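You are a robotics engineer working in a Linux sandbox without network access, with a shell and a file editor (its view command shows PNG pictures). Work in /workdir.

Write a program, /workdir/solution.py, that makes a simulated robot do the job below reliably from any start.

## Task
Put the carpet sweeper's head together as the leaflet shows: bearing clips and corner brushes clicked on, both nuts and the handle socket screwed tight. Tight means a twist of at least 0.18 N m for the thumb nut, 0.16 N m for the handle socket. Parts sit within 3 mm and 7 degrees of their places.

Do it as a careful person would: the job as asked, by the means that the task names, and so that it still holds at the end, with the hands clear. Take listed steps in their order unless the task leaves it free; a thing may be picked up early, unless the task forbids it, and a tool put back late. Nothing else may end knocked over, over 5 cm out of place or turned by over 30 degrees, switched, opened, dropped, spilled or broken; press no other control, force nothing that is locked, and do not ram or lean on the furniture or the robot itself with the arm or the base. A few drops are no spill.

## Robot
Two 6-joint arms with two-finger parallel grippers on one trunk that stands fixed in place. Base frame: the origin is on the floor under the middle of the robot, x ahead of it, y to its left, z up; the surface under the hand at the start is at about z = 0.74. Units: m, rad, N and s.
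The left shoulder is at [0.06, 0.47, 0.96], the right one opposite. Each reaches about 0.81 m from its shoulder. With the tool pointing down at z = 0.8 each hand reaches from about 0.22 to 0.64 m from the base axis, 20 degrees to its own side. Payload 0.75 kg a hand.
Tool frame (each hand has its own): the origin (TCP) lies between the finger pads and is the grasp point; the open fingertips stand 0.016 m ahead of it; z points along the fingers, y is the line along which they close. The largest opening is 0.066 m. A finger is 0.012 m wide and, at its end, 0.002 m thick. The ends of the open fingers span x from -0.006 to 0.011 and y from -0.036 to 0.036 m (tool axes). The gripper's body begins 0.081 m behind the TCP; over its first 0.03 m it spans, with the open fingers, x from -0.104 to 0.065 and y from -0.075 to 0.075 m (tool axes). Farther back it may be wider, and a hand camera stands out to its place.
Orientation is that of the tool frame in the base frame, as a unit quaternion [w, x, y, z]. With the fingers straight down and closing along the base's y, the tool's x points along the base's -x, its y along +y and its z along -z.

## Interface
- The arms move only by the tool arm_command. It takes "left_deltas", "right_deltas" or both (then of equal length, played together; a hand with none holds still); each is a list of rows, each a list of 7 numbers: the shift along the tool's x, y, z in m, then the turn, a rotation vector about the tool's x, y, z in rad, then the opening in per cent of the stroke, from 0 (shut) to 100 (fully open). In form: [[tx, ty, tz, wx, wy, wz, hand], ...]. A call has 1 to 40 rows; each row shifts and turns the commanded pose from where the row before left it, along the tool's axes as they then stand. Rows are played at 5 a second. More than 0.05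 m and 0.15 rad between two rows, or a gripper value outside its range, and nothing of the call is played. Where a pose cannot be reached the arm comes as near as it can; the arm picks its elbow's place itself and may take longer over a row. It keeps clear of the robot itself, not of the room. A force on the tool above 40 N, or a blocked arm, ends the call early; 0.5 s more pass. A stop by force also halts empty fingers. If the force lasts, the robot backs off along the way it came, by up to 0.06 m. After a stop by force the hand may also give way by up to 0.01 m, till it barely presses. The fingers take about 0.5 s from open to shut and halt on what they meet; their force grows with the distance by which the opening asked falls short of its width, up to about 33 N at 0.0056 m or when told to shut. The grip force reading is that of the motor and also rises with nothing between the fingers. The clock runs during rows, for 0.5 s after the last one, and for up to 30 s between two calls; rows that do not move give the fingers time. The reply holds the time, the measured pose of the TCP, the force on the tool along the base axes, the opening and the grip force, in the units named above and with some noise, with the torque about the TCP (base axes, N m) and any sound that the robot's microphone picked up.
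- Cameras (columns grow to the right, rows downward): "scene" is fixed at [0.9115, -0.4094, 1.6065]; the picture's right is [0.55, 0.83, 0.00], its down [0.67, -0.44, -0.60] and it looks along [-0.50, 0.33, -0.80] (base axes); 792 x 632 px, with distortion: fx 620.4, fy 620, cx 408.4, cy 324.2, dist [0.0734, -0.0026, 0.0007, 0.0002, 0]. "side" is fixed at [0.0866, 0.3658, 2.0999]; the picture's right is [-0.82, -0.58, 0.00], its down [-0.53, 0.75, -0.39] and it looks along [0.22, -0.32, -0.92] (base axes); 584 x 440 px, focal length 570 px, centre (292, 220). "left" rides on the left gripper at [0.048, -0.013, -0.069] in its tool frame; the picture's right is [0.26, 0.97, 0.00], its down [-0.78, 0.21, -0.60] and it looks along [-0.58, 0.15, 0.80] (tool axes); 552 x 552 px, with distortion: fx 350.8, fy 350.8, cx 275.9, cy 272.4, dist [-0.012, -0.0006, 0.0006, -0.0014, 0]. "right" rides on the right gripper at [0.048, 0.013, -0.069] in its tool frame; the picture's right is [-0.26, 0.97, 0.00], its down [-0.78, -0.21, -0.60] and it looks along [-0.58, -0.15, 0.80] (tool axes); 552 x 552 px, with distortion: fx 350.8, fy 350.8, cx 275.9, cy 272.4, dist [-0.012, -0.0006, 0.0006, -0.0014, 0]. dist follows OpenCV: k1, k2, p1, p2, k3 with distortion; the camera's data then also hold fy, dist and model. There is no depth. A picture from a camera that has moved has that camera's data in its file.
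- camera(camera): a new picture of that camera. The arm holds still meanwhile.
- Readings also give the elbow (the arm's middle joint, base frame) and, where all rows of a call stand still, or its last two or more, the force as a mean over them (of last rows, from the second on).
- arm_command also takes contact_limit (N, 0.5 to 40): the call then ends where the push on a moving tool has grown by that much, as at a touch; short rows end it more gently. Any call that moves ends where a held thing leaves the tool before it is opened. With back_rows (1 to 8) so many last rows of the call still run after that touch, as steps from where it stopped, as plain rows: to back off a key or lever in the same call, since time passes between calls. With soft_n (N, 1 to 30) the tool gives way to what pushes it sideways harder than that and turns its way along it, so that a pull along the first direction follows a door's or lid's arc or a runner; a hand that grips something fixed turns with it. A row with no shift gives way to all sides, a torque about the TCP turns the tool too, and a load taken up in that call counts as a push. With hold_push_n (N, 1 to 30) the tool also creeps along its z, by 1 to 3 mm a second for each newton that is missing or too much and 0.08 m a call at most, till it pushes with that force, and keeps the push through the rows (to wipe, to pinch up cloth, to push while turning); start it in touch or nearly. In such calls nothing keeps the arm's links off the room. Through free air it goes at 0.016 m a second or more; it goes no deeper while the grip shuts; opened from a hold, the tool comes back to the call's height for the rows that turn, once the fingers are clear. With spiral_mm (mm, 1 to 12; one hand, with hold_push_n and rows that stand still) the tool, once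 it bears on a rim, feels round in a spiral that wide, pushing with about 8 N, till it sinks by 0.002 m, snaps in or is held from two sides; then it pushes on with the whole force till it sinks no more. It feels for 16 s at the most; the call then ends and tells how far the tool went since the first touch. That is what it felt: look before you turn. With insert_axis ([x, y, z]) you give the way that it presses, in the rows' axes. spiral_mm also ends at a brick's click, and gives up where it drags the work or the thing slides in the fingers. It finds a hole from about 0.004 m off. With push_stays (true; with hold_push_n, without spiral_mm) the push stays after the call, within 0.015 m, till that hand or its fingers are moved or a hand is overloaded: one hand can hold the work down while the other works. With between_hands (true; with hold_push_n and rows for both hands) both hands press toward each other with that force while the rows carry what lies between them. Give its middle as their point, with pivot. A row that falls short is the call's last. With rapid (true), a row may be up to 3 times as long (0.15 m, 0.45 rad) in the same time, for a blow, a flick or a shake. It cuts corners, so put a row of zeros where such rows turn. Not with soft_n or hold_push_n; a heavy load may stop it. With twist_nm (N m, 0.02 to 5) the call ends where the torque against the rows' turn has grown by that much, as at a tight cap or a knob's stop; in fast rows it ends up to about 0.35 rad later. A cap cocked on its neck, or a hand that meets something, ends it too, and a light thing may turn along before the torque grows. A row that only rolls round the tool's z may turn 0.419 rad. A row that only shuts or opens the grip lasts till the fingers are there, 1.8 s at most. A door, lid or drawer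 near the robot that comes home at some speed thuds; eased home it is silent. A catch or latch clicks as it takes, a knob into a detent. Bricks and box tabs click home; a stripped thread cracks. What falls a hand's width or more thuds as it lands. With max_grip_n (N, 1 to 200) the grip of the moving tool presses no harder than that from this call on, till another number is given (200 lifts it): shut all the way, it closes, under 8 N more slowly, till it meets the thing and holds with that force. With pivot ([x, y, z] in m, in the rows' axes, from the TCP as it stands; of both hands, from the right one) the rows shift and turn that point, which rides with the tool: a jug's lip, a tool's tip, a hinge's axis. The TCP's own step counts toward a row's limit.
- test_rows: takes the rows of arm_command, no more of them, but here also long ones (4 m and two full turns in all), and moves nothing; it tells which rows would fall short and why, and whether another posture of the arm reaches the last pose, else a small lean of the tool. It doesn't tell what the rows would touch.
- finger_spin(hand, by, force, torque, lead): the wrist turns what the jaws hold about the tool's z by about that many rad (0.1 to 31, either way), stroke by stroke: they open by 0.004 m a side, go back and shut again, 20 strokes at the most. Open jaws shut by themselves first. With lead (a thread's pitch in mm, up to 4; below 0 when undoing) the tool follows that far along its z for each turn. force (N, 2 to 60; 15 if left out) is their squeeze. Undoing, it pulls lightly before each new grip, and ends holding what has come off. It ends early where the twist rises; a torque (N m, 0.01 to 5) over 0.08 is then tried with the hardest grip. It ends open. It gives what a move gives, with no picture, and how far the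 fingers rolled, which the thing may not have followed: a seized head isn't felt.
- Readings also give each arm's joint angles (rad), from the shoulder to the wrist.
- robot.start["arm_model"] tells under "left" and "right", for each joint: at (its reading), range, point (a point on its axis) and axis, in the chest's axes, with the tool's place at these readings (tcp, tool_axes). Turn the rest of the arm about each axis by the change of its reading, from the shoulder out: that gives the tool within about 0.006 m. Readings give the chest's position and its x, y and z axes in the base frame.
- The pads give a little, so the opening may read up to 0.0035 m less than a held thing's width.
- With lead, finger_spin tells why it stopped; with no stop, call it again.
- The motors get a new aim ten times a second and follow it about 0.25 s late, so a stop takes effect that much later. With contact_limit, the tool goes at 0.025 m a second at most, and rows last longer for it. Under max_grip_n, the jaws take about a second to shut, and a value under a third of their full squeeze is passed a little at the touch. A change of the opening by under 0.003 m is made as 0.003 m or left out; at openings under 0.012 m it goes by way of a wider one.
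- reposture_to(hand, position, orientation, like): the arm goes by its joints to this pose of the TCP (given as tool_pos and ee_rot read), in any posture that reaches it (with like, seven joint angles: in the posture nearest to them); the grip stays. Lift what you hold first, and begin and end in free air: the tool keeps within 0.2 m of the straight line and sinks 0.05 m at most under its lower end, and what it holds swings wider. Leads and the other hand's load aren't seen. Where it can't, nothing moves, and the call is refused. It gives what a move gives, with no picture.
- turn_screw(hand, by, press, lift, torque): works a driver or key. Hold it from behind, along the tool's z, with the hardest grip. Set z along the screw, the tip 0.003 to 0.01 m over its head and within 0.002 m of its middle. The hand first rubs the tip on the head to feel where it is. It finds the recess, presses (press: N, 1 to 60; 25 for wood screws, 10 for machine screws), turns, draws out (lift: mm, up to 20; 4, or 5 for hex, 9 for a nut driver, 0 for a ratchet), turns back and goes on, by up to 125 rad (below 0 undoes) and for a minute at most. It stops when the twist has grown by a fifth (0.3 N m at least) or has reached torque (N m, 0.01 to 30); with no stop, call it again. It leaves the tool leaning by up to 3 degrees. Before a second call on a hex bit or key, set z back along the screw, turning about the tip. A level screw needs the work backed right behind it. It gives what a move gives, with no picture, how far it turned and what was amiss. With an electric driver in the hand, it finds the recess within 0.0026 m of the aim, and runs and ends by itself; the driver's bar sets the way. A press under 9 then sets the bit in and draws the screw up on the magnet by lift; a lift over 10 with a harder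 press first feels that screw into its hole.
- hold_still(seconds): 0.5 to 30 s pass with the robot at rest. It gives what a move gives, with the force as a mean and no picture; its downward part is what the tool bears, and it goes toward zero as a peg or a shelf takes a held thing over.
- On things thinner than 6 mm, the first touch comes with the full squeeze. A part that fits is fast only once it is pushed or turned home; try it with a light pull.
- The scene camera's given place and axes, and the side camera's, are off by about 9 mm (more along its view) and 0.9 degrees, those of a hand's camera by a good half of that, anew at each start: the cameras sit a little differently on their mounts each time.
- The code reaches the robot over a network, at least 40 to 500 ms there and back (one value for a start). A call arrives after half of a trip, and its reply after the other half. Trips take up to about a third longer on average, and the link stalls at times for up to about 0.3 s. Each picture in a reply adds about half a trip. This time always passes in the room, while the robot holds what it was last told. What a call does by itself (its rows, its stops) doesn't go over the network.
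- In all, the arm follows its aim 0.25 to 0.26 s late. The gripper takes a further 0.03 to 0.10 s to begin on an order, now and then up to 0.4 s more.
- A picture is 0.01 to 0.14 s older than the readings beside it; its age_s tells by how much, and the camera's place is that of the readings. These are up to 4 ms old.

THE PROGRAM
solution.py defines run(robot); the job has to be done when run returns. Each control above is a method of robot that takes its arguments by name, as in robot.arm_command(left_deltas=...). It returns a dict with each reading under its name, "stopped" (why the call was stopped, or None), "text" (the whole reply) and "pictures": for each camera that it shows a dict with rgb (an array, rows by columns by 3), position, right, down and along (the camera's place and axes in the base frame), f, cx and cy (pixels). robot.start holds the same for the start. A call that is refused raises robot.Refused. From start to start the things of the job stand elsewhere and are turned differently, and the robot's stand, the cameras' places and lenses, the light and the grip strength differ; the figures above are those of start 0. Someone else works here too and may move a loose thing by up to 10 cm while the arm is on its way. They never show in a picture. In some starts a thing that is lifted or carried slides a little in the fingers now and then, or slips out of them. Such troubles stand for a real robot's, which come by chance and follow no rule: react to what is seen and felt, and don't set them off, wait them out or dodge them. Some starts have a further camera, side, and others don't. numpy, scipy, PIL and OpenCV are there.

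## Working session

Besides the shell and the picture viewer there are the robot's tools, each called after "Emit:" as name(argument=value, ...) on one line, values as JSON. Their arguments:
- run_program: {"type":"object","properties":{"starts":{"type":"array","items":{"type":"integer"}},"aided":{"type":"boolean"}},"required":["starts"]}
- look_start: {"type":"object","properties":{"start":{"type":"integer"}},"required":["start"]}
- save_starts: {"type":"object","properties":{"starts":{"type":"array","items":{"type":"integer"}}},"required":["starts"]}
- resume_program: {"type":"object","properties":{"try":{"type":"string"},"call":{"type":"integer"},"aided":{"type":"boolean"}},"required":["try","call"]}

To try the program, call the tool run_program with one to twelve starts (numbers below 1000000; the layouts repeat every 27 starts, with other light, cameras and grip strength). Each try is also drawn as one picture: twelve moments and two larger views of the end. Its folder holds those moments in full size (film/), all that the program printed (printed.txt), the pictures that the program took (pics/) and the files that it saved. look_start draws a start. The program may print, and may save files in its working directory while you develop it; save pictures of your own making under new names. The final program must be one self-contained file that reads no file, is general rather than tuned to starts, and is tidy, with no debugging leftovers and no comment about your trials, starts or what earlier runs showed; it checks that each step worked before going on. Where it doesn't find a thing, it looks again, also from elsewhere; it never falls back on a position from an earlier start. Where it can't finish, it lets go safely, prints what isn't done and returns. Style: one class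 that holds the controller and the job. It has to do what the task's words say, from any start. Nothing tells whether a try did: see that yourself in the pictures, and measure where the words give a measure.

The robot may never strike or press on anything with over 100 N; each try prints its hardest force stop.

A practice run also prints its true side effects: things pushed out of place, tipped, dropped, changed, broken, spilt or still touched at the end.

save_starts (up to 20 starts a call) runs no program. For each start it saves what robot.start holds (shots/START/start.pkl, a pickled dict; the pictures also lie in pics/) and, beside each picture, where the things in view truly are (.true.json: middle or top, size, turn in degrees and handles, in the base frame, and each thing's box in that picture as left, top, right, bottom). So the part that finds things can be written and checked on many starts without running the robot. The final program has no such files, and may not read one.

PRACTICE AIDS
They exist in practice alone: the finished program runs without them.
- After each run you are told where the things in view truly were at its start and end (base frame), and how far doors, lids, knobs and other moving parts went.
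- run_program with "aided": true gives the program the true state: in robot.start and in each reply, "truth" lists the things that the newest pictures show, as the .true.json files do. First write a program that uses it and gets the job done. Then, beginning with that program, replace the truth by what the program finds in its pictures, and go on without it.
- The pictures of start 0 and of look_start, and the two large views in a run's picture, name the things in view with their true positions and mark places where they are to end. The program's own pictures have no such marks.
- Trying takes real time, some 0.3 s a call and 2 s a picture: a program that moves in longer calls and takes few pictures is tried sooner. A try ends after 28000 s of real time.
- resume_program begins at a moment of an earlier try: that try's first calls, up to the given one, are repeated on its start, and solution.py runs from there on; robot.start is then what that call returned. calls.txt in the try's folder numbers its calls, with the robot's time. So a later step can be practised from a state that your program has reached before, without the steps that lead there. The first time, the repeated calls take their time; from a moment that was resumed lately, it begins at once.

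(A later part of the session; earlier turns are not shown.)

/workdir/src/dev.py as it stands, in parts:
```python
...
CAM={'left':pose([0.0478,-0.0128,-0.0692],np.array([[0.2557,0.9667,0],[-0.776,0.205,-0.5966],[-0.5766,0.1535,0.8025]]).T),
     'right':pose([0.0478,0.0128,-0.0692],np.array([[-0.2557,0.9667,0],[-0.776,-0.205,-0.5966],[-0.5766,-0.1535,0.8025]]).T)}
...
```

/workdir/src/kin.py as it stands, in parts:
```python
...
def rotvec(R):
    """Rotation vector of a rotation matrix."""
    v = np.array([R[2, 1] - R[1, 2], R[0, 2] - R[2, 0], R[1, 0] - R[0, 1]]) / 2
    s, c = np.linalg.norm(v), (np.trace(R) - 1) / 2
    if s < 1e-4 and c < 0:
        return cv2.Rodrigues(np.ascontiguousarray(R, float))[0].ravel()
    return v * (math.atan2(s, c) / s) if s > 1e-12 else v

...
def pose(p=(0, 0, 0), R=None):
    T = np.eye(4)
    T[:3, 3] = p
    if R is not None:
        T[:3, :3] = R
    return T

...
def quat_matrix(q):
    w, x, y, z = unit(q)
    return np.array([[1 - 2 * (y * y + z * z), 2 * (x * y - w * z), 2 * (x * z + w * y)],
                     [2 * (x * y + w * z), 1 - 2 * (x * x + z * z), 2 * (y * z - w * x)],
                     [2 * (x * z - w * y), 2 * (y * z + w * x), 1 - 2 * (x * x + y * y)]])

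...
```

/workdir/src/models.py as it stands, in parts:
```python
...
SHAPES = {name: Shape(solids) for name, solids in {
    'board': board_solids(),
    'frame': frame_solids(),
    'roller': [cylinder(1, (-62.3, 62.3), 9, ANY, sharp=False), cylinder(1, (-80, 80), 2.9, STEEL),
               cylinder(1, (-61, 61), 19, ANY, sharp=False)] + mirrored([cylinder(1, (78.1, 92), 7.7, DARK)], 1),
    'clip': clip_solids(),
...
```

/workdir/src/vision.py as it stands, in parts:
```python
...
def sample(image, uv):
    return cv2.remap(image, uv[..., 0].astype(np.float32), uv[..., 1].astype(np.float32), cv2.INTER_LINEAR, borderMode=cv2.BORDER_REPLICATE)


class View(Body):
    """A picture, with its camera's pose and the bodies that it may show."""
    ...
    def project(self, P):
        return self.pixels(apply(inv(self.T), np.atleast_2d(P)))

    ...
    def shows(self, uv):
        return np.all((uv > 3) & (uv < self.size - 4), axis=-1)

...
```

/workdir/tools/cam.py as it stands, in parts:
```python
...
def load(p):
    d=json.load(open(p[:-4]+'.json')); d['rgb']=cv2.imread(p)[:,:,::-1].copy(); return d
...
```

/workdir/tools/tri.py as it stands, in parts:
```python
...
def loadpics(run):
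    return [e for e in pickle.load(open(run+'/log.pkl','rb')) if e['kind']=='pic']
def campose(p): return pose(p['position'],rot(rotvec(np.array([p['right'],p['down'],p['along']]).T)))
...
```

```bash
cd /workdir; cat src/vision.py src/models.py
```

```text
import numpy as np
import cv2
from shapes import *


def step_of(d):
    return pose(d[:3], rot(d[3:]))


def gap(A, B):
    """The step that leads from pose A to pose B, in A's axes."""
    D = inv(A) @ B
    return np.concatenate([D[:3, 3], rotvec(D[:3, :3])])


def spread(T, shift, turn):
    """Covariance of a step from T that stays within so many m and rad, along and about the outer axes."""
    root = np.kron(np.eye(2), T[:3, :3].T) * np.concatenate([np.ones(3) * shift, np.ones(3) * turn])
    return root @ root.T


def sample(image, uv):
    return cv2.remap(image, uv[..., 0].astype(np.float32), uv[..., 1].astype(np.float32), cv2.INTER_LINEAR, borderMode=cv2.BORDER_REPLICATE)


class View(Body):
    """A picture, with its camera's pose and the bodies that it may show."""

    def __init__(self, picture):
        R = rot(rotvec(np.array([picture['right'], picture['down'], picture['along']]).T))
        super().__init__(pose(picture['position'], R))
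        self.told = self.T.copy()
        self.f = np.array([picture['f'], picture.get('fy', picture['f'])])
        self.c = np.array([picture['cx'], picture['cy']])
        self.dist = np.array(picture.get('dist', [0] * 5), float)
        self.rgb = np.asarray(picture['rgb'])
        self.tone = cv2.GaussianBlur(self.rgb.astype(np.float32), (0, 0), 0.7)
        self.size = np.array(self.rgb.shape[1::-1])
        self.odds = None

    def pixels(self, X):
        """Pixels of points given in the camera's axes."""
        p = X[:, :2] / np.maximum(X[:, 2:], 1e-3)
        x, y = p.T
        r2 = np.minimum(x * x + y * y, 4)
        k1, k2, p1, p2 = self.dist[:4]
        bend = np.stack([2 * p1 * x * y + p2 * (r2 + 2 * x * x), p1 * (r2 + 2 * y * y) + 2 * p2 * x * y], 1)
        return (p * (1 + k1 * r2 + k2 * r2 * r2)[:, None] + bend * (r2 < 4)[:, None]) * self.f + self.c

    def project(self, P):
        return self.pixels(apply(inv(self.T), np.atleast_2d(P)))

    def rays(self, uv):
        """Directions through pixels, in the outer axes."""
        uv = np.atleast_2d(uv).astype(float)
        X = np.ones((len(uv), 3))
        X[:, :2] = (uv - self.c) / self.f
        for _ in range(2):
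            X[:, :2] += (uv - self.pixels(X)) / self.f
        return X @ self.T[:3, :3].T

    def on_level(self, uv, z):
        d = self.rays(uv)
        return self.T[:3, 3] + d * ((z - self.T[2, 3]) / np.minimum(d[:, 2:], -1e-3))

    def shows(self, uv):
        return np.all((uv > 3) & (uv < self.size - 4), axis=-1)

    def cast(self, bodies, rays, shrink=0.0):
        """Depth, colour and number of the body that each ray meets first."""
        depth, colour, which = np.full(len(rays), np.inf), np.full(len(rays), ANY), np.full(len(rays), -1)
        for i, b in enumerate(bodies):
            d, c = b.shape.cast(apply(inv(b.T), self.T[:3, 3]), rays @ b.T[:3, :3], shrink)
            nearer = d < depth
            depth[nearer], colour[nearer], which[nearer] = d[nearer], c[nearer], i
        return depth, colour, which


class Edges:
    """The edge points of a body that a view should show, and the picture's edges near each."""

    def __init__(self, view, body, others, reach, spacing=3.0):
        self.view, self.body, shape = view, body, body.shape
        M = inv(view.T) @ body.T
        k = shape.outline(inv(M)[:3, 3])
        X = apply(M, shape.point[k])
        uv = view.pixels(X)
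        along = (view.pixels(X + 0.1 * shape.tangent[k] @ M[:3, :3].T) - uv) * 10
        thinned = np.arange(len(k)) * 0.618034 % 1 * spacing < np.linalg.norm(along, axis=1)
        i = np.flatnonzero((X[:, 2] > 0.015) & view.shows(uv) & thinned)
        scene = [body] + [b for b in others if b is not body]
        i = i[view.cast(scene, X[i] @ view.T[:3, :3].T, 1.5e-4)[0] > 1 - 6e-4 / X[i, 2]]
        self.index, self.P, self.uv, along = k[i], shape.point[k[i]], uv[i], unit(along[i])
        self.normal = along[:, ::-1] * [1, -1]
        self.count = len(i)
        if self.count:
            rays = view.rays(np.vstack([self.uv + s * self.normal for s in (-1.5, 1.5)]))
            self.sides = view.cast(scene, rays)[1].reshape(2, -1)
            self._search(along, reach)

    def _search(self, along, reach):
        steps = np.arange(-reach - 2, reach + 3)
        line = self.uv[:, None] + steps[:, None] * self.normal[:, None]
        tones = [sample(self.view.tone, line + s * along[:, None]) for s in (-1.5, 0, 1.5)]
        tone = sum(tones) / 3
        slope = np.linalg.norm(tone[:, 2:] - tone[:, :-2], axis=2)
        before, here, after = slope[:, :-2], slope[:, 1:-1], slope[:, 2:]
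        cross = np.linalg.norm(tones[2] - tones[0], axis=2)[:, 2:-2]
        level = tone[:, 2:-2].mean(2) + 22
        strength = np.maximum((here - 0.7 * cross) / level - 0.03, 0) * (here >= before) * (here > after)
        strength = strength / (strength + 0.15) * self.view.shows(line[:, 2:-2]) * self._likely(line)
        offset = steps[2:-2] + 0.5 * (after - before) / np.maximum(2 * here - before - after, 1e-6)
        best = np.argsort(-strength, axis=1)[:, :2 + reach // 3]
        self.strength = np.take_along_axis(strength, best, 1)
        self.offset = np.clip(np.take_along_axis(offset, best, 1), -reach - 1, reach + 1)

    def _likely(self, line):
        return 1

    def linear(self, sigma):
        """Residuals, weights and their derivatives for the body's and the camera's pose."""
        M = inv(self.view.T) @ self.body.T
        X = apply(M, self.P)
        miss = ((self.view.pixels(X) - self.uv) * self.normal).sum(1)[:, None] - self.offset
        w = self.strength * np.exp(-0.5 * (miss / sigma) ** 2)
        total = w.sum(1)
        g = self.normal * self.view.f / X[:, 2:]
        g = np.column_stack([g, -(g * X[:, :2]).sum(1) / X[:, 2]])
        h = g @ M[:3, :3]
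        return (w * miss).sum(1) / (total + 1e-9), total / (total + 0.12), np.hstack([h, np.cross(self.P, h)]), np.hstack([-g, np.cross(g, X)])

    def support(self):
        """Share of the edge points that have an edge of the picture on them."""
        return self.linear(1.0)[1].mean() if self.count else 0.0
from shapes import *


def mirrored(solids, *axes):
    """The solids together with their mirror images along each of the axes."""
    for k in axes:
        solids = solids + [(corners * np.where(np.arange(3) == k, -1, 1), *rest) for corners, *rest in solids]
    return solids


def frame_solids():
    inner, outer = (70, 73.1), (97, 100)

    def wall(x0, x1, y, bevel):
        side = (x0, 24), (x1, 24), (x0, 32.8), (x1, 32.8), (x0 + 2.1, 34.9), (x1 - bevel, 34.9)
        return solid([(x, v, z) for x, z in side for v in y], DARK)

    quarter = [wall(35.4, 72, inner, 0), wall(35.4, 72, outer, 0), wall(3.4, 28.6, inner, 2.1),
               box((22.1, 24.1), (64, 70), (11.5, 34.9), DARK), box((29, 31), (64, 70), (11.5, 34.9), DARK)]
    end = [box((72.1, 88), (-100, 100), (10, 34.9), DARK), box((22.5, 72.1), (-70, 70), (10, 11.6), DARK),
           box((88, 91.8), (-103.8, 103.8), (12, 23.9), DARK),
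           cylinder(2, (34.9, 60.8), 6.9, DARK, (80, 0)), cylinder(2, (60.8, 95.8), 2.9, STEEL, (80, 0))]
    side = [box((-72.1, 72.1), inner, (10, 24), DARK), box((-72.1, 72.1), outer, (10, 24), DARK),
            wall(-28.6, 28.6, outer, 2.1), box((-88, 88), (100, 103.8), (12, 23.9), DARK),
            box((-86.9, -73.1), (100, 134), (10, 14.8), DARK), cylinder(2, (14.8, 26), 2.8, STEEL, (-80, 127))]
    return mirrored(quarter, 0, 1) + mirrored(end, 0) + mirrored(side, 1)


def board_solids():
    solids = [box((-240, 120), (-440, 440), (-0.4, 0), MAT), box((-240, 120), (-440, 440), (-8, -0.4), WOOD)]
    solids += mirrored([box((93, 101), (-84, 84), (0, 15.8), WOOD)], 0)
    solids += mirrored([box((-65, 65), (105, 113), (0, 15.8), WOOD)], 1)
    for s in BOTH:
        solids += [box((-44, -16), (y + s * 11.5, y + s * 15.5), (0, 28), WOOD) for y in (-220, -278, -336, -394)]
        solids += [box((46, 74), (-310 + s * 69.5, -310 + s * 73.5), (0, 28), WOOD),
                   box((-165, -125), (-60 + s * 45, -60 + s * 55), (0, 9.8), WOOD)]
        solids += [box((x + t * 2, x + t * 12), (160 + s * 58, 160 + s * 68), (0, 18), WOOD)
                   for x in (-145, -205) for t in BOTH]
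    return solids


def pan_solids():
    levels = (17, 66.4, -21), (19, 68.5, 9)
    side = solid([(x - t, s * y, z) for x, y, z in levels for t in (0, 2.5) for s in BOTH], BLUE)
    end = solid([(s * x, y - t, z) for x, y, z in levels for t in (0, 2.5) for s in BOTH], BLUE)
    middle = [box((-17, 17), (-66.4, 66.4), (-23, -21), BLUE), box((-15, 15), (-5.8, 5.8), (-21, 23), BLUE)]
    return middle + mirrored([side], 0) + mirrored([end], 1)


def clip_solids():
    leg = solid([(x, y, z) for x in (4.9, 11) for y, z in ((2, -6.7), (4.4, -6.7), (3.8, -14), (4.4, -14))], YELLOW)
    return [box((-11, 11), (-4.4, 4.4), (-6.7, 14), YELLOW)] + mirrored([leg], 0, 1)


def wheel_solids():
    tyre = np.vstack([cylinder(1, (-7, 7), 21, DARK)[0], cylinder(1, (-5, 5), 23, DARK)[0]])
    return [(tyre, DARK, True), cylinder(1, (-7.3, 7.3), 16, CREAM), cylinder(1, (-11.1, 11.1), 5.3, CREAM),
            cylinder(1, (-14.5, 14.5), 2.9, STEEL)]


def finger_solids(side):
    tip = [(x, side * y, z) for x, z in ((8.6, 16), (-1.35, 15.1)) for y in (0, 1.5)]
    waist = [(x, side * y, z) for x, z in ((18.2, -34), (-19.6, -34.9)) for y in (5, 23.9)]
    root = [(x, side * y, z) for x, z in ((27, -47), (30, -55), (26, -64), (-30, -58), (-27, -66)) for y in (6, 27)]
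    return [solid(tip + waist, DARK), solid(waist + root, DARK, False),
            box((-25, 24), (side * 3, side * 27), (-82, -60), DARK, False)]


SHAPES = {name: Shape(solids) for name, solids in {
    'board': board_solids(),
    'frame': frame_solids(),
    'roller': [cylinder(1, (-62.3, 62.3), 9, ANY, sharp=False), cylinder(1, (-80, 80), 2.9, STEEL),
               cylinder(1, (-61, 61), 19, ANY, sharp=False)] + mirrored([cylinder(1, (78.1, 92), 7.7, DARK)], 1),
    'clip': clip_solids(),
    'wheel': wheel_solids(),
    'pan': pan_solids(),
    'comb': [box((-3.5, 3.5), (-69, 69), (5, 20), GREY), box((-1.5, 1.5), (-57, 57), (-14, 5), ANY, False)]
            + mirrored([box((-1.5, 1.5), (57, 69), (-20, 5), GREY)], 1),
    'brush': [cylinder(2, (-4, 11), 9, CREAM), cylinder(2, (-11, -4), 18, ANY, sharp=False)],
    'hood': [box((-92.3, 92.3), (-104.3, 104.3), (-24.5, 12), RED), box((-92.6, 92.6), (-17, 17), (12, 24.5), RED)]
            + mirrored([cylinder(2, (24, 24.7), 4, ANY, (80, 0))], 0),
    'yoke': [box((-12, 12), (-92, 92), (-17, -9.3), STEEL), cylinder(2, (-9.3, 2.7), 10.9, STEEL),
             cylinder(2, (2.7, 17), 3.1, STEEL)] + mirrored([cylinder(2, (-10, -9.1), 3.8, ANY, (0, 80))], 1),
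    'nut': [cylinder(2, (-7, 7), 13, BRASS), cylinder(2, (-7.2, 7.2), 3.1, ANY)],
    'socket': [cylinder(2, (-35, 35), 11, DARK), cylinder(2, (-35.2, 0), 4, ANY), cylinder(2, (0, 35.2), 8, ANY)],
    'palm': [box((-30, 30), (-75, 75), (-115, -81), DARK, False), box((-104, -30), (-25, 25), (-140, -81), DARK, False),
             box((-30, 30), (-30, 30), (-215, -115), DARK, False)],
    -1: finger_solids(-1),
    1: finger_solids(1),
}.items()}
```

View /workdir/start0/pics/000_scene.png

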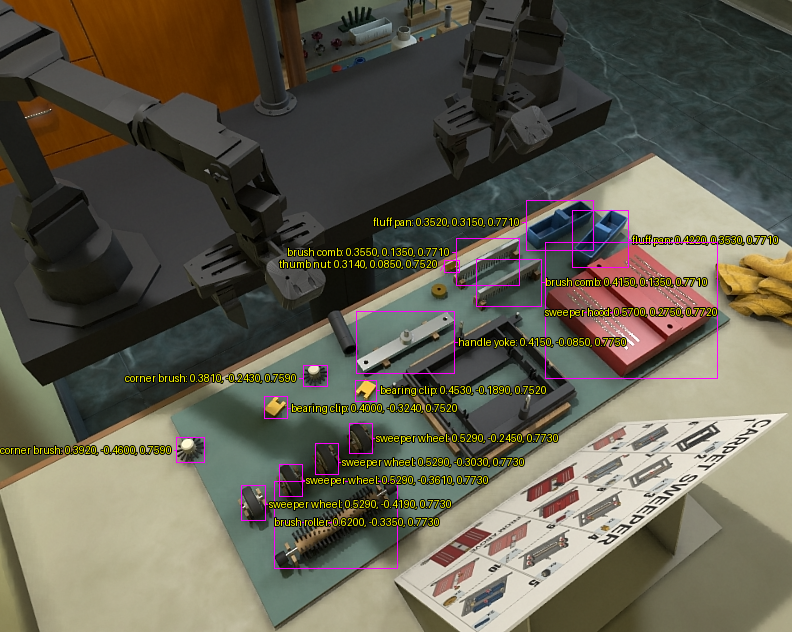

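```bash
cd /workdir; cat tools/fing2.py tools/draw.py tools/tri.py tools/mos.py tools/zz.py tools/col0.py; ls shots/0 shots/0/pics; cat shots/0/pics/*scene*.true.json | head -60; cat solution.py
```

```text
import sys; sys.path[:0]=['/workdir/tools','/workdir/src']
from tri import *
from pfit import *
from draw import *
def finger(s):
    tip=[(x,y,z) for x,z in((6.8,16),(-3.15,15.1)) for y in(0,1.5)]
    waist=[(x,y,z) for x,z in((16.4,-34),(-21.4,-34.9)) for y in(5,23.9)]
    root=[(x,y,z) for x,z in((25,-47),(28,-55),(24,-64),(-31,-58),(-28,-66)) for y in(6,27)]
    return [solid(np.array(tip+waist)*[1,s,1],DARK),solid(np.array(waist+root)*[1,s,1],DARK,False),box((-26,22),(s*3,s*27),(-60,-82),DARK,False)]
FS={s:Shape(finger(s)) for s in BOTH}
def fingers(T,w): return [Body(T@pose([0,s*w/2,0]),'finger',FS[s]) for s in BOTH]
def adjust(groups,priors,sigmas):
    at={b:slice(6*i,6*i+6) for i,b in enumerate(priors)}; key=lambda v:getattr(v,'key',v)
    for sigma in sigmas:
        H,g=np.zeros((6*len(at),)*2),np.zeros(6*len(at))
        for b,(T,C) in priors.items(): W=np.linalg.inv(C); H[at[b],at[b]]+=W; g[at[b]]+=W@gap(T,b.T)
        for e in groups:
            if e.count:
                r,w,*J=e.linear(sigma); w=w/(4*sigma**2); links=[(at[b],j) for b,j in zip((e.body,key(e.view)),J) if b in at]
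                for a,Ja in links:
                    g[a]+=Ja.T@(w*r)
                    for b,Jb in links: H[a,b]+=Ja.T@(w[:,None]*Jb)
        d=-np.linalg.solve(H,g)
        for b in at: b.T=b.T@step_of(d[at[b]])
        for e in groups: e.view.T=key(e.view).T
    return H
def mount(h,views,widths):
    m=Body(CAM[h].copy()); pri={m:(CAM[h],np.diag([.006]*3+[.008]*3)**2)}
    shifts=np.mgrid[-18:18.1:1.5,-18:18.1:1.5,-21:21.1:3].reshape(3,-1).T/1000; score=0
    for v,w in zip(views,widths):
        v.key=m; v.T=m.T; v.B=fingers(np.eye(4),w); grey=cv2.GaussianBlur(np.log(v.tone.mean(2)+22),(0,0),1.5)
        for b in v.B:
            e=Edges(v,b,v.B,1,12); k=e.sides[0]!=e.sides[1]; out=e.normal[k]*np.where(e.sides[0][k]==DARK,1,-1)[:,None]
            X=apply(inv(v.T)@b.T,e.P[k])[None]-shifts[:,None]; uv=v.pixels(X.reshape(-1,3)).reshape(len(shifts),-1,2)
            score=score+np.clip(sample(grey,uv+4*out)-sample(grey,uv-4*out),-.2,.4).sum(1)
    m.T=m.T@pose(shifts[score.argmax()])
    for v in views: v.T=m.T
    for reach in(10,5,3):
        G=[Edges(v,b,v.B,reach) for v in views for b in v.B]; H=adjust(G,pri,np.geomspace(max(reach/2,1),max(reach/6,.8),6))
    return m.T,np.mean([g.support() for g in G]),np.sqrt(np.diag(np.linalg.inv(H)))
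if __name__=='__main__':
    out={'left':[],'right':[]}
    for s in range(29):
        st=pickle.load(open(f'shots/{s}/start.pkl','rb'))
        for h in out:
            v=View(st['pictures'][h]); T,sup,sd=mount(h,[v],[st[h+'_width']]); out[h].append([*gap(CAM[h],T)*1000,sup,*((T@inv(CAM[h]))[:3,3]*1000),*rotvec((T@inv(CAM[h]))[:3,:3])*1000,*(T[:3,3]-CAM[h][:3,3])*1000])
    for h in out:
        a=np.array(out[h]); print(h,a[:,6].round(2)); print(a.mean(0).round(1)); print(a.std(0).round(1)); print(np.abs(a).max(0).round(1))
    print(sd*1000)
from vision import *
def overlay(view,bodies,others=None,s=2,crop=None,gamma=0.65,groups=None):
    im=cv2.resize(((view.rgb[:,:,::-1]/255.)**gamma*255).astype(np.uint8),None,fx=s,fy=s,interpolation=cv2.INTER_CUBIC)
    for b in bodies:
        e=Edges(view,b,bodies if others is None else others,3,spacing=1.5)
        if not e.count: continue
        w=e.linear(1.0)[1]
        for (u,v),k in zip(e.uv,w): cv2.circle(im,(int((u+.5)*s*16-8),int((v+.5)*s*16-8)),12,(0,255,0) if k>.4 else (255,0,255),-1,cv2.LINE_AA,4)
    if crop: im=im[int(crop[1]*s):int(crop[3]*s),int(crop[0]*s):int(crop[2]*s)]
    return im
def mosaic(ims,ncol,out,labels=None):
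    H=max(i.shape[0] for i in ims); W=max(i.shape[1] for i in ims)
    n=-(-len(ims)//ncol); M=np.zeros((n*H,ncol*W,3),np.uint8)
    for k,i in enumerate(ims):
        i=i.copy()
        if labels: cv2.putText(i,str(labels[k]),(5,18),0,0.6,(0,255,255),2)
        M[k//ncol*H:k//ncol*H+i.shape[0],k%ncol*W:k%ncol*W+i.shape[1]]=i
    cv2.imwrite(out,M)
import sys,pickle; sys.path.insert(0,'/workdir/src')
from dev import *
def loadpics(run):
    return [e for e in pickle.load(open(run+'/log.pkl','rb')) if e['kind']=='pic']
def campose(p): return pose(p['position'],rot(rotvec(np.array([p['right'],p['down'],p['along']]).T)))
def KD(c): return np.array([[c['f'],0,c['cx']],[0,c.get('fy',c['f']),c['cy']],[0,0,1.]]), np.array(c.get('dist',[0]*5),float)
import sys, cv2, numpy as np
out=sys.argv[1]; ncol=int(sys.argv[2]); s=float(sys.argv[3]); fs=sys.argv[4:]
ims=[]
for f in fs:
    im=cv2.imread(f); im=cv2.resize(im,None,fx=s,fy=s,interpolation=cv2.INTER_CUBIC if s>1 else cv2.INTER_AREA)
    cv2.putText(im,f.split('/')[-1][:-4],(5,18),0,0.6,(0,255,255),2); ims.append(im)
H=max(i.shape[0] for i in ims); W=max(i.shape[1] for i in ims)
n=-(-len(ims)//ncol); M=np.zeros((n*H,ncol*W,3),np.uint8)
for k,i in enumerate(ims): M[k//ncol*H:k//ncol*H+i.shape[0],k%ncol*W:k%ncol*W+i.shape[1]]=i
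cv2.imwrite(out,M)
import sys,cv2,numpy as np
# zz.py out ncol size  file:x0,y0,x1,y1[:gain] ... (each crop scaled to width=size)
out,ncol,size=sys.argv[1],int(sys.argv[2]),int(sys.argv[3]); ims=[]
for a in sys.argv[4:]:
    f,b,*g=a.split(':'); x0,y0,x1,y1=map(int,b.split(',')); im=cv2.imread(f)[y0:y1,x0:x1]/255.*(float(g[0]) if g else 1.1)
    s=size/(x1-x0); ims.append((np.clip(cv2.resize(np.clip(im,0,1)**.7,None,fx=s,fy=s,interpolation=cv2.INTER_CUBIC),0,1)*255).astype(np.uint8)[:,:size])
rows=[ims[i:i+ncol] for i in range(0,len(ims),ncol)]; R=[]
for r in rows:
    H=max(i.shape[0] for i in r); R.append(np.hstack([np.pad(i,((0,H-i.shape[0]),(0,size-i.shape[1]),(0,0))) for i in r]+[np.zeros((H,size,3),np.uint8)]*(ncol-len(r))))
cv2.imwrite(out,np.vstack(R))
import sys; sys.path[:0]=['/workdir/tools','/workdir/src']
from fit2 import *
from models import SHAPES
_,VT,BT,M=pickle.load(open('v/ba2.pkl','rb'))
for b,T in zip(B,BT): b.T=T; b.shape=SHAPES[b.kind]
B.append(Body(np.eye(4),'table',Shape([box((-262,400),(-640,500),(-40,-8),TABLE,False)],.05)))
def feat(t):
    t=t+8; return np.stack([np.log(t[...,0]/t[...,1]),np.log(t[...,2]/t[...,1]),np.log(t.mean(-1))],-1)
names='MAT TABLE DARK WOOD YELLOW BLUE RED STEEL CREAM BRASS GREY'.split()
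for h in('left','right'):
    F=[];C=[]
    for v,T in list(zip(V,VT))[:38]:
        if v.hand!=h: continue
        v.T=T; uv=np.mgrid[0:552:3,0:552:3][::-1].reshape(2,-1).T; t=time.time()
        _,c,w=v.cast(fingers(T@inv(M[h]),.066)+B,v.rays(uv)); c[w<2]=ANY; c=c.reshape(184,184).astype(np.uint8); k=np.ones((3,3)); ok=(cv2.erode(c,k)==cv2.dilate(c,k)).ravel()
        F.append(feat(v.tone[uv[ok,1],uv[ok,0]])); C.append(c.ravel()[ok])
    F=np.vstack(F);C=np.concatenate(C); print(h,time.time()-t)
    for c,n in enumerate(names):
        if (C==c).sum()>20: q=np.percentile(F[C==c],[16,50,84],axis=0); print(n,(C==c).sum(),q[1].round(2),((q[2]-q[0])/2).round(2))
shots/0:
pics
start.pkl

shots/0/pics:
000_left.json
000_left.png
000_left.true.json
000_right.json
000_right.png
000_right.true.json
000_scene.json
000_scene.png
000_scene.true.json
000_side.json
000_side.png
000_side.true.json
{"time_s": 0.0, "things": [{"name": "brush roller", "centre": [0.62, -0.335, 0.773], "size": [0.041, 0.041, 0.184], "yaw": 0.0, "tilt": 90, "foot_top_z": [0.749, 0.797], "box": [274, 481, 397, 568]}, {"name": "sweeper wheel", "centre": [0.529, -0.245, 0.773], "size": [0.046, 0.046, 0.029], "yaw": 0.0, "tilt": 90, "foot_top_z": [0.746, 0.8], "box": [349, 423, 372, 453]}, {"name": "sweeper wheel", "centre": [0.529, -0.303, 0.773], "size": [0.046, 0.046, 0.029], "yaw": 0.0, "tilt": 90, "foot_top_z": [0.746, 0.8], "box": [315, 443, 338, 474]}, {"name": "fluff pan", "centre": [0.422, 0.353, 0.771], "size": [0.137, 0.038, 0.046], "yaw": -74.0, "tilt": 0, "foot_top_z": [0.748, 0.794], "box": [572, 210, 628, 267]}, {"name": "brush comb", "centre": [0.415, 0.135, 0.771], "size": [0.138, 0.007, 0.04], "yaw": -90.0, "tilt": 0, "foot_top_z": [0.751, 0.791], "box": [476, 259, 541, 306]}, {"name": "sweeper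 wheel", "centre": [0.529, -0.361, 0.773], "size": [0.046, 0.046, 0.029], "yaw": 0.0, "tilt": 90, "foot_top_z": [0.746, 0.8], "box": [279, 464, 302, 496]}, {"name": "sweeper wheel", "centre": [0.529, -0.419, 0.773], "size": [0.046, 0.046, 0.029], "yaw": 0.0, "tilt": 90, "foot_top_z": [0.746, 0.8], "box": [241, 485, 265, 520]}, {"name": "fluff pan", "centre": [0.352, 0.315, 0.771], "size": [0.137, 0.038, 0.046], "yaw": -90.0, "tilt": 0, "foot_top_z": [0.748, 0.794], "box": [526, 200, 593, 250]}, {"name": "brush comb", "centre": [0.355, 0.135, 0.771], "size": [0.138, 0.007, 0.04], "yaw": -90.0, "tilt": 0, "foot_top_z": [0.751, 0.791], "box": [456, 238, 519, 285]}, {"name": "sweeper hood", "centre": [0.57, 0.275, 0.772], "size": [0.209, 0.185, 0.049], "yaw": -90.0, "tilt": 0, "foot_top_z": [0.748, 0.797], "box": [545, 242, 717, 378]}, {"name": "handle yoke", "centre": [0.415, -0.085, 0.775], "size": [0.024, 0.184, 0.034], "yaw": 0.0, "tilt": 0, "foot_top_z": [0.758, 0.792], "box": [356, 311, 454, 373]}, {"name": "bearing clip", "centre": [0.4, -0.324, 0.752], "size": [0.009, 0.022, 0.028], "yaw": -68.0, "tilt": 90, "foot_top_z": [0.748, 0.757], "box": [264, 396, 287, 418]}, {"name": "corner brush", "centre": [0.381, -0.243, 0.759], "size": [0.038, 0.038, 0.022], "yaw": -104.0, "tilt": 0, "foot_top_z": [0.748, 0.77], "box": [303, 365, 327, 386]}, {"name": "thumb nut", "centre": [0.314, 0.085, 0.752], "size": [0.027, 0.026, 0.014], "yaw": 154.0, "tilt": 50, "foot_top_z": [0.734, 0.769], "box": [444, 260, 459, 272]}, {"name": "bearing clip", "centre": [0.453, -0.189, 0.752], "size": [0.009, 0.022, 0.028], "yaw": 113.0, "tilt": 90, "foot_top_z": [0.748, 0.757], "box": [355, 380, 376, 401]}, {"name": "corner brush", "centre": [0.392, -0.46, 0.759], "size": [0.038, 0.038, 0.022],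 "yaw": 90.0, "tilt": 0, "foot_top_z": [0.748, 0.77], "box": [176, 437, 204, 462]}]}import sys; sys.path.insert(0,'/workdir/src')
from dev import *
def run(robot):
    d=Dev(robot); h='right'
    d.joint(h,tool([0.47,-0.2,0.88],0.1,0),quiet=True); q0=ik(h,d.cmd[h]); q=q0.copy()
    st=np.array([.001,.003,.002,.0015,.0015,.0015])
    for k in [1]*22+[-1]*30+[1]*14:
        q=q+k*st; d.play(h,[fk(h,q)],quiet=True)
    for j in (0,3,4):
      for k in [1]*14+[-1]*14:
        q[j]+=k*st[j]; d.play(h,[fk(h,q)],quiet=True)
    for k in range(14):
        d.play(h,[pose([0,0,-.003])@d.cmd[h]],quiet=True)
    d.save()
```

```bash
cd /workdir
cat > tools/col1.py <<'E'
import sys; sys.path[:0]=['/workdir/tools','/workdir/src']
from tri import *
from vision import *
from models import SHAPES
def off(s):
    s%=27
    return (.05*(s in(2,4,7,13,17,19,21,24))-.05*(s in(3,9,25)), .05*(s in(1,3,4,7,9,10,15,21,22))-.05*(s in(6,8,11)))
def feat(t):
    t=t+8; return np.stack([np.log(t[...,0]/t[...,1]),np.log(t[...,2]/t[...,1]),np.log(t.mean(-1))],-1)
if __name__=='__main__':
  for s in range(29):
    st=pickle.load(open(f'shots/{s}/start.pkl','rb')); dx,dy=off(s); line=f'{s:2d} '
    for c in('scene','left','right'):
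        v=View(st['pictures'][c]); P=np.mgrid[-.22:.1:.01,-.42:.2:.01].reshape(2,-1).T; P=np.column_stack([P+[.56+dx,-.025+dy],np.full(len(P),.748)])
        uv=v.project(P); uv=uv[v.shows(uv)]; F=feat(sample(v.tone,uv[None])[0]); k=F[:,0]<np.percentile(F[:,0],40)
        line+=f'{c[0]} {np.median(F[k],0).round(2)} '
        if c=='scene':
            P=np.mgrid[-.2:.1:.01,-.6:-.48:.01].reshape(2,-1).T; P=np.column_stack([P+[.56+dx,-.025+dy],np.full(len(P),.74)]); uv=v.project(P); uv=uv[v.shows(uv)]
            line+=f'T {np.median(feat(sample(v.tone,uv[None])[0]),0).round(2) if len(uv) else None} {v.T[:3,3].round(2)} f{v.f[0]:.0f} '
    print(line)
E
python3 tools/col1.py; python3 tools/mos.py v/a.png 5 0.4 shots/{1,2,3,5,6,8,9,11,13,14,17,20,22,24,26}/pics/000_scene.png
```

```text
 0 s [-0.19 -0.09  4.78] T [ 0.03 -0.18  5.19] [ 0.91 -0.41  1.61] f620 l [-0.18 -0.07  4.6 ] r [-0.16 -0.12  4.61] 
 1 s [-0.13 -0.13  4.6 ] T [ 0.09 -0.25  4.97] [0.67 0.81 1.5 ] f704 l [-0.1  -0.16  4.58] r [-0.12 -0.15  4.61] 
 2 s [-0.13 -0.13  4.66] T [ 0.09 -0.24  5.03] [-0.34  0.49  1.83] f853 l [-0.13 -0.12  4.72] r [-0.13 -0.14  4.71] 
 3 s [-0.18 -0.12  4.48] T [ 0.03 -0.21  4.72] [0.28 0.72 1.48] f595 l [-0.12 -0.16  4.61] r [-0.14 -0.17  4.59] 
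 4 s [-0.07 -0.2   4.61] T [ 0.15 -0.32  4.96] [0.27 0.8  1.42] f641 l [-0.11 -0.17  4.68] r [-0.11 -0.19  4.74] 
 5 s [-0.12 -0.12  4.55] T [ 0.09 -0.21  5.04] [ 0.81 -0.51  1.62] f594 l [-0.05 -0.13  4.5 ] r [-0.15 -0.12  4.52] 
 6 s [-0.16 -0.14  4.69] T [ 0.06 -0.26  5.  ] [0.33 0.64 1.51] f615 l [-0.16 -0.12  4.48] r [-0.15 -0.15  4.61] 
 7 s [-0.17 -0.15  4.72] T [ 0.05 -0.27  5.04] [0.97 0.9  1.83] f853 l [-0.15 -0.15  4.8 ] r [-0.16 -0.15  4.66] 
 8 s [-0.13 -0.2   4.65] T [ 0.09 -0.31  5.02] [0.76 0.58 1.46] f659 l [-0.1  -0.17  4.68] r [-0.08 -0.21  4.77] 
 9 s [-0.14 -0.15  4.53] T [ 0.08 -0.27  5.  ] [0.45 0.86 1.41] f697 l [-0.18 -0.12  4.5 ] r [-0.11 -0.19  4.48] 
10 s [-0.11 -0.16  4.59] T [ 0.11 -0.27  4.94] [0.85 0.69 1.4 ] f783 l [-0.14 -0.1   4.61] r [-0.16 -0.15  4.49] 
11 s [-0.15 -0.1   4.67] T [ 0.06 -0.21  5.02] [-0.4   0.66  2.17] f853 l [-0.15 -0.1   4.63] r [-0.17 -0.12  4.67] 
12 s [-0.13 -0.18  4.74] T [ 0.09 -0.29  5.07] [0.92 0.38 1.7 ] f668 l [-0.08 -0.2   4.71] r [-0.13 -0.18  4.61] 
13 s [-0.09 -0.18  4.6 ] T [ 0.12 -0.27  4.98] [ 0.89 -0.44  1.63] f593 l [-0.09 -0.16  4.65] r [-0.1  -0.15  4.63] 
14 s [-0.14 -0.18  4.69] T [ 0.08 -0.29  5.06] [0.68 0.65 1.59] f607 l [-0.15 -0.16  4.72] r [-0.15 -0.18  4.63] 
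15 s [-0.12 -0.18  4.63] T [ 0.09 -0.3   5.  ] [0.89 0.65 1.4 ] f760 l [-0.06 -0.21  4.62] r [-0.11 -0.21  4.66] 
16 s [-0.19 -0.09  4.62] T [ 0.01 -0.05  3.85] [0.12 0.94 1.67] f853 l [-0.14 -0.11  4.51] r [-0.13 -0.12  4.6 ] 
17 s [-0.22 -0.09  4.76] T [-0.01 -0.21  5.12] [0.24 0.78 1.37] f644 l [-0.15 -0.13  4.62] r [-0.21 -0.11  4.46] 
18 s [-0.14 -0.13  4.77] T [ 0.08 -0.23  5.14] [ 0.2  -0.52  1.68] f742 l [-0.19 -0.08  4.88] r [-0.16 -0.11  4.67] 
19 s [-0.13 -0.12  4.53] T [ 0.07 -0.19  4.28] [0.24 1.03 1.7 ] f853 l [-0.12 -0.13  4.57] r [-0.14 -0.15  4.47] 
20 s [-0.15 -0.17  4.63] T [ 0.07 -0.28  5.  ] [0.96 0.26 1.7 ] f679 l [-0.15 -0.15  4.7 ] r [-0.17 -0.15  4.58] 
21 s [-0.13 -0.14  4.68] T [ 0.09 -0.25  5.05] [0.36 0.76 1.46] f626 l [-0.12 -0.11  4.58] r [-0.08 -0.21  4.65] 
22 s [-0.13 -0.16  4.53] T [ 0.09 -0.29  4.91] [0.86 0.58 1.57] f651 l [-0.15 -0.14  4.53] r [-0.17 -0.13  4.65] 
23 s [-0.16 -0.12  4.67] T [ 0.06 -0.22  5.05] [0.89 0.36 1.62] f664 l [-0.16 -0.1   4.68] r [-0.16 -0.12  4.69] 
24 s [-0.14 -0.15  4.62] T [ 0.08 -0.28  4.94] [0.3  0.58 1.6 ] f587 l [-0.13 -0.16  4.46] r [-0.13 -0.16  4.54] 
25 s [-0.12 -0.13  4.63] T [ 0.1  -0.25  4.96] [0.28 0.72 1.41] f622 l [-0.13 -0.15  4.57] r [-0.13 -0.17  4.47] 
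26 s [-0.13 -0.14  4.61] T [ 0.08 -0.26  4.97] [-0.56  0.91  1.93] f853 l [-0.1  -0.16  4.39] r [-0.11 -0.18  4.55] 
27 s [-0.11 -0.17  4.54] T [ 0.1  -0.3   4.91] [0.16 0.7  1.44] f632 l [-0.04 -0.19  4.61] r [-0.09 -0.2   4.47] 
28 s [-0.12 -0.19  4.6 ] T [ 0.09 -0.3   4.97] [ 0.92 -0.24  1.68] f650 l [-0.12 -0.16  4.61] r [-0.13 -0.18  4.65] 
```

View /workdir/v/a.png

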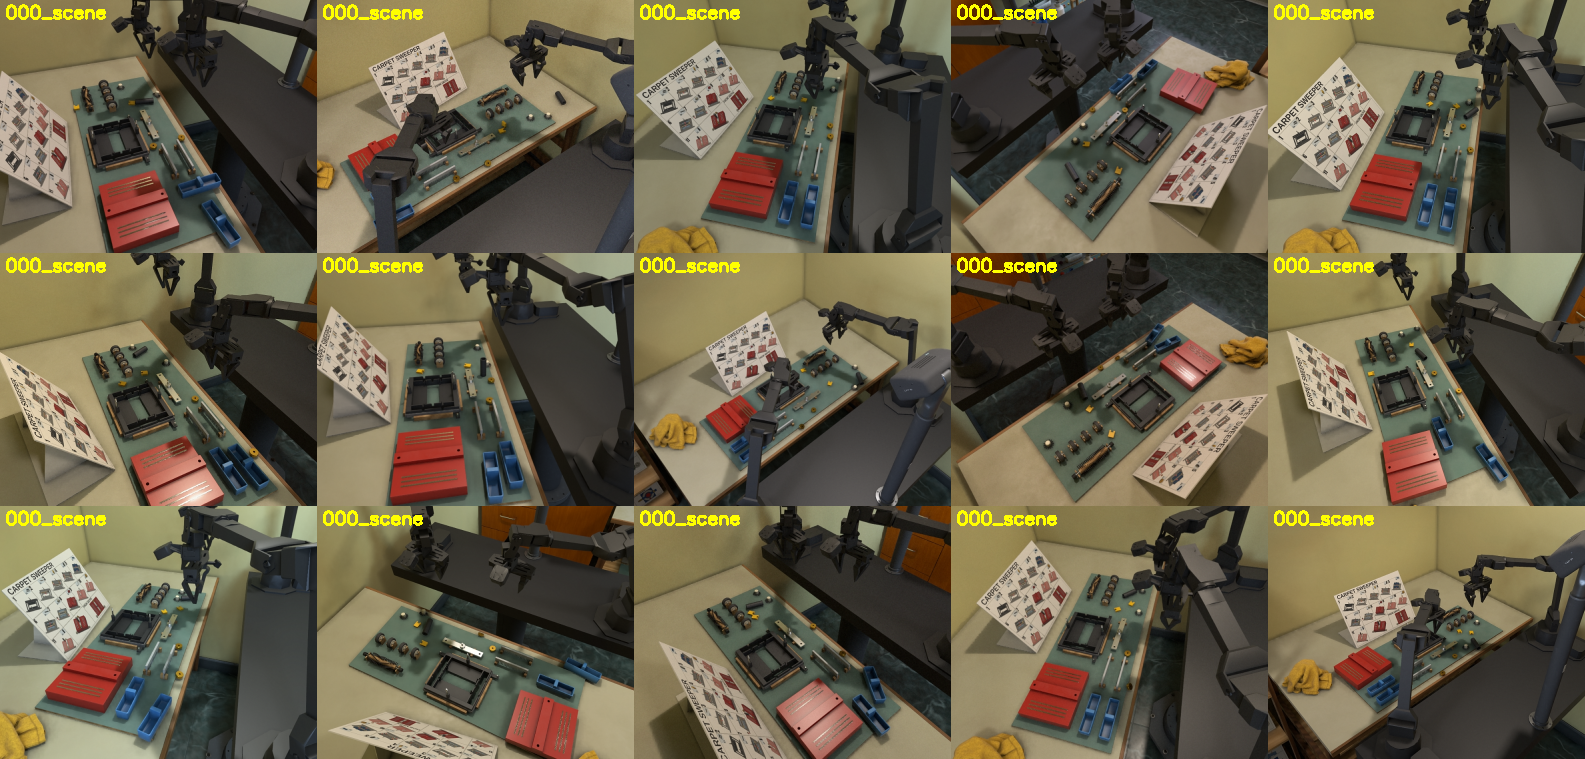

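```bash
cd /workdir; python3 - <<'E'
import sys; sys.path[:0]=['tools','src']
from tri import *
L=loadpics('runs/005_start3')
print(L[3]['pic']['position'],L[3]['pic']['right'],L[3]['r']['right_tool_pos'],L[3]['r']['right_ee_rot'],L[3]['pic'].keys())
for h in('left','right'):
    D=[];Q=[]
    for e in L:
        if e['c']==h:
            T=pose(e['r'][h+'_tool_pos'],quat_matrix(e['r'][h+'_ee_rot'])); M=inv(T@CAM[h])@campose(e['pic']); D.append([*M[:3,3],*rotvec(M[:3,:3])])
            Q.append(ik(h,T)-np.delete(e['r'][h+'_joint angles'],2)*SIGN[h])
    print(h,np.mean(D,0)*1e3,np.std(D,0)*1e3); print(np.mean(Q,0)*1e3,np.std(Q,0)*1e3)
st=pickle.load(open('shots/3/start.pkl','rb')); print(st.keys()); print(st['arm_model']['right'])
E
cat start0/pics/000_right.json; cat tools/fric0.py
```

```text
[0.5094 0.0928 0.9482] [-0.8441  0.535   0.0346] [0.2995, -0.419, 0.9972] [-0.008, -0.001, 1.0, 0.003] dict_keys(['position', 'right', 'down', 'along', 'f', 'cx', 'cy', 'fy', 'dist', 'model', 'age_s', 'rgb'])
left [ 0.1618 -0.0225 -0.0505  1.1278 -0.0634 -1.227 ] [0.2274 0.2108 0.151  1.8523 1.0274 1.1516]
[-0.1268 -2.4089  2.4322  0.9158 -0.6778 -1.3353] [0.7336 1.2356 2.4048 2.7724 1.9257 2.9997]
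right [-0.7219  0.416   0.3181  0.376   0.3737 -0.203 ] [0.7103 0.4982 0.4412 1.2614 1.4609 1.5008]
[-0.3851 -1.958   2.092  -0.6797 -0.3587  1.052 ] [0.7351 1.1295 1.5548 3.608  1.4016 3.3786]
dict_keys(['stopped', 'text', 'time', 'left_tool_pos', 'left_ee_rot', 'left_force', 'left_moment', 'left_width', 'left_gripper_force', 'left_joint angles', 'left_elbow', 'right_tool_pos', 'right_ee_rot', 'right_force', 'right_moment', 'right_width', 'right_gripper_force', 'right_joint angles', 'right_elbow', 'chest position', 'chest axes', 'pictures', 'arm_model'])
{'at': [0.87284, 0.10158, 0.0, 1.38736, 0.00035, 1.66278, 0.8704], 'range': [[-3.05433, 3.05433], [-1.81514, 1.22173], [0.0, 0.0], [0.03491, 3.10669], [-3.05433, 3.05433], [-1.8326, 2.19911], [-3.05433, 3.05433]], 'point': [[0.06, -0.47, -0.0481], [0.06, -0.47, 0.0], [0.06, -0.47, 0.0], [0.1176, -0.4013, 0.2924], [0.2457, -0.2486, 0.3088], [0.3098, -0.1722, 0.3169], [0.3091, -0.173, 0.2122]], 'axis': [[0.0, 0.0, 1.0], [-0.7662, 0.6426, 0.0], [0.0, 0.0, 0.0], [-0.7662, 0.6426, 0.0], [0.6405, 0.7636, 0.0818], [-0.7662, 0.6426, 0.0003], [-0.0067, -0.0075, -1.0]], 'slides': [False, False, False, False, False, False, False], 'tcp': [0.3085, -0.1737, 0.1172], 'tool_axes': [[-1.0, -0.0016, 0.0059], [-0.0017, 1.0, -0.0075], [-0.0059, -0.0075, -1.0]]}
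{"position": [0.3914, -0.2904, 1.1008], "right": [0.2551, 0.9669, -0.004], "down": [0.7826, -0.2041, 0.588], "along": [0.5678, -0.1532, -0.8088], "f": 350.8, "cx": 275.9, "cy": 272.4, "fy": 350.8, "dist": [-0.012, -0.0006, 0.0006, -0.0014, 0], "model": "radial", "age_s": 0.02}import sys; sys.path[:0]=['/workdir/tools','/workdir/src']
from tri import *
import glob
def loads(h,q):
    T,P,A=chain(h,q); hand=P[3]+.45*(T[:3,3]-P[3])-0.015*T[:3,0]
    m=[((P[1]+P[2])/2,.8,2),((P[2]+P[3])/2,.75,3),(hand,.8,6)]
    return np.array([sum(k*np.cross(p-P[j],[0,0,-9.81])@A[j] for p,k,n in m if j<n) for j in range(6)])
for run in sorted(glob.glob('runs/*/log.pkl')):
    L=[e for e in pickle.load(open(run,'rb')) if e.get('kind')=='move' and 'cmd' in e]
    if '007' in run or '009' in run or '008' in run: continue
    for h in('left','right'):
        D=[];prev=None
        for e in L:
            if e['h']!=h: continue
            r=e['r']; qm=ik(h,pose(r[h+'_tool_pos'],quat_matrix(r[h+'_ee_rot']))); qc=ik(h,e['cmd'])
            if qm is None or qc is None or 'now the measured' in r['text']: prev=None; continue
            if prev is not None: D.append((qc-qm,qm-prev,loads(h,qm)))
            prev=qm
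        if len(D)<12: continue
        e,d,g=(np.array(x) for x in zip(*D)); print(run,h,len(D))
        for j in range(6):
            k=(np.abs(d[:,j])>.003)&(np.abs(e[:,j])<.08); s=np.sign(d[k,j]); X=np.stack([s,g[k,j],s*np.abs(g[k,j])],1)
            if j in(0,5): X=X[:,:1]
            c=np.linalg.lstsq(X,e[k,j],rcond=None)[0]; print('  ',j,k.sum(),(c*1000).round(1),'res',(1000*(e[k,j]-X@c).std()).round(1),'g',g[k,j].min().round(1),g[k,j].max().round(1))
```

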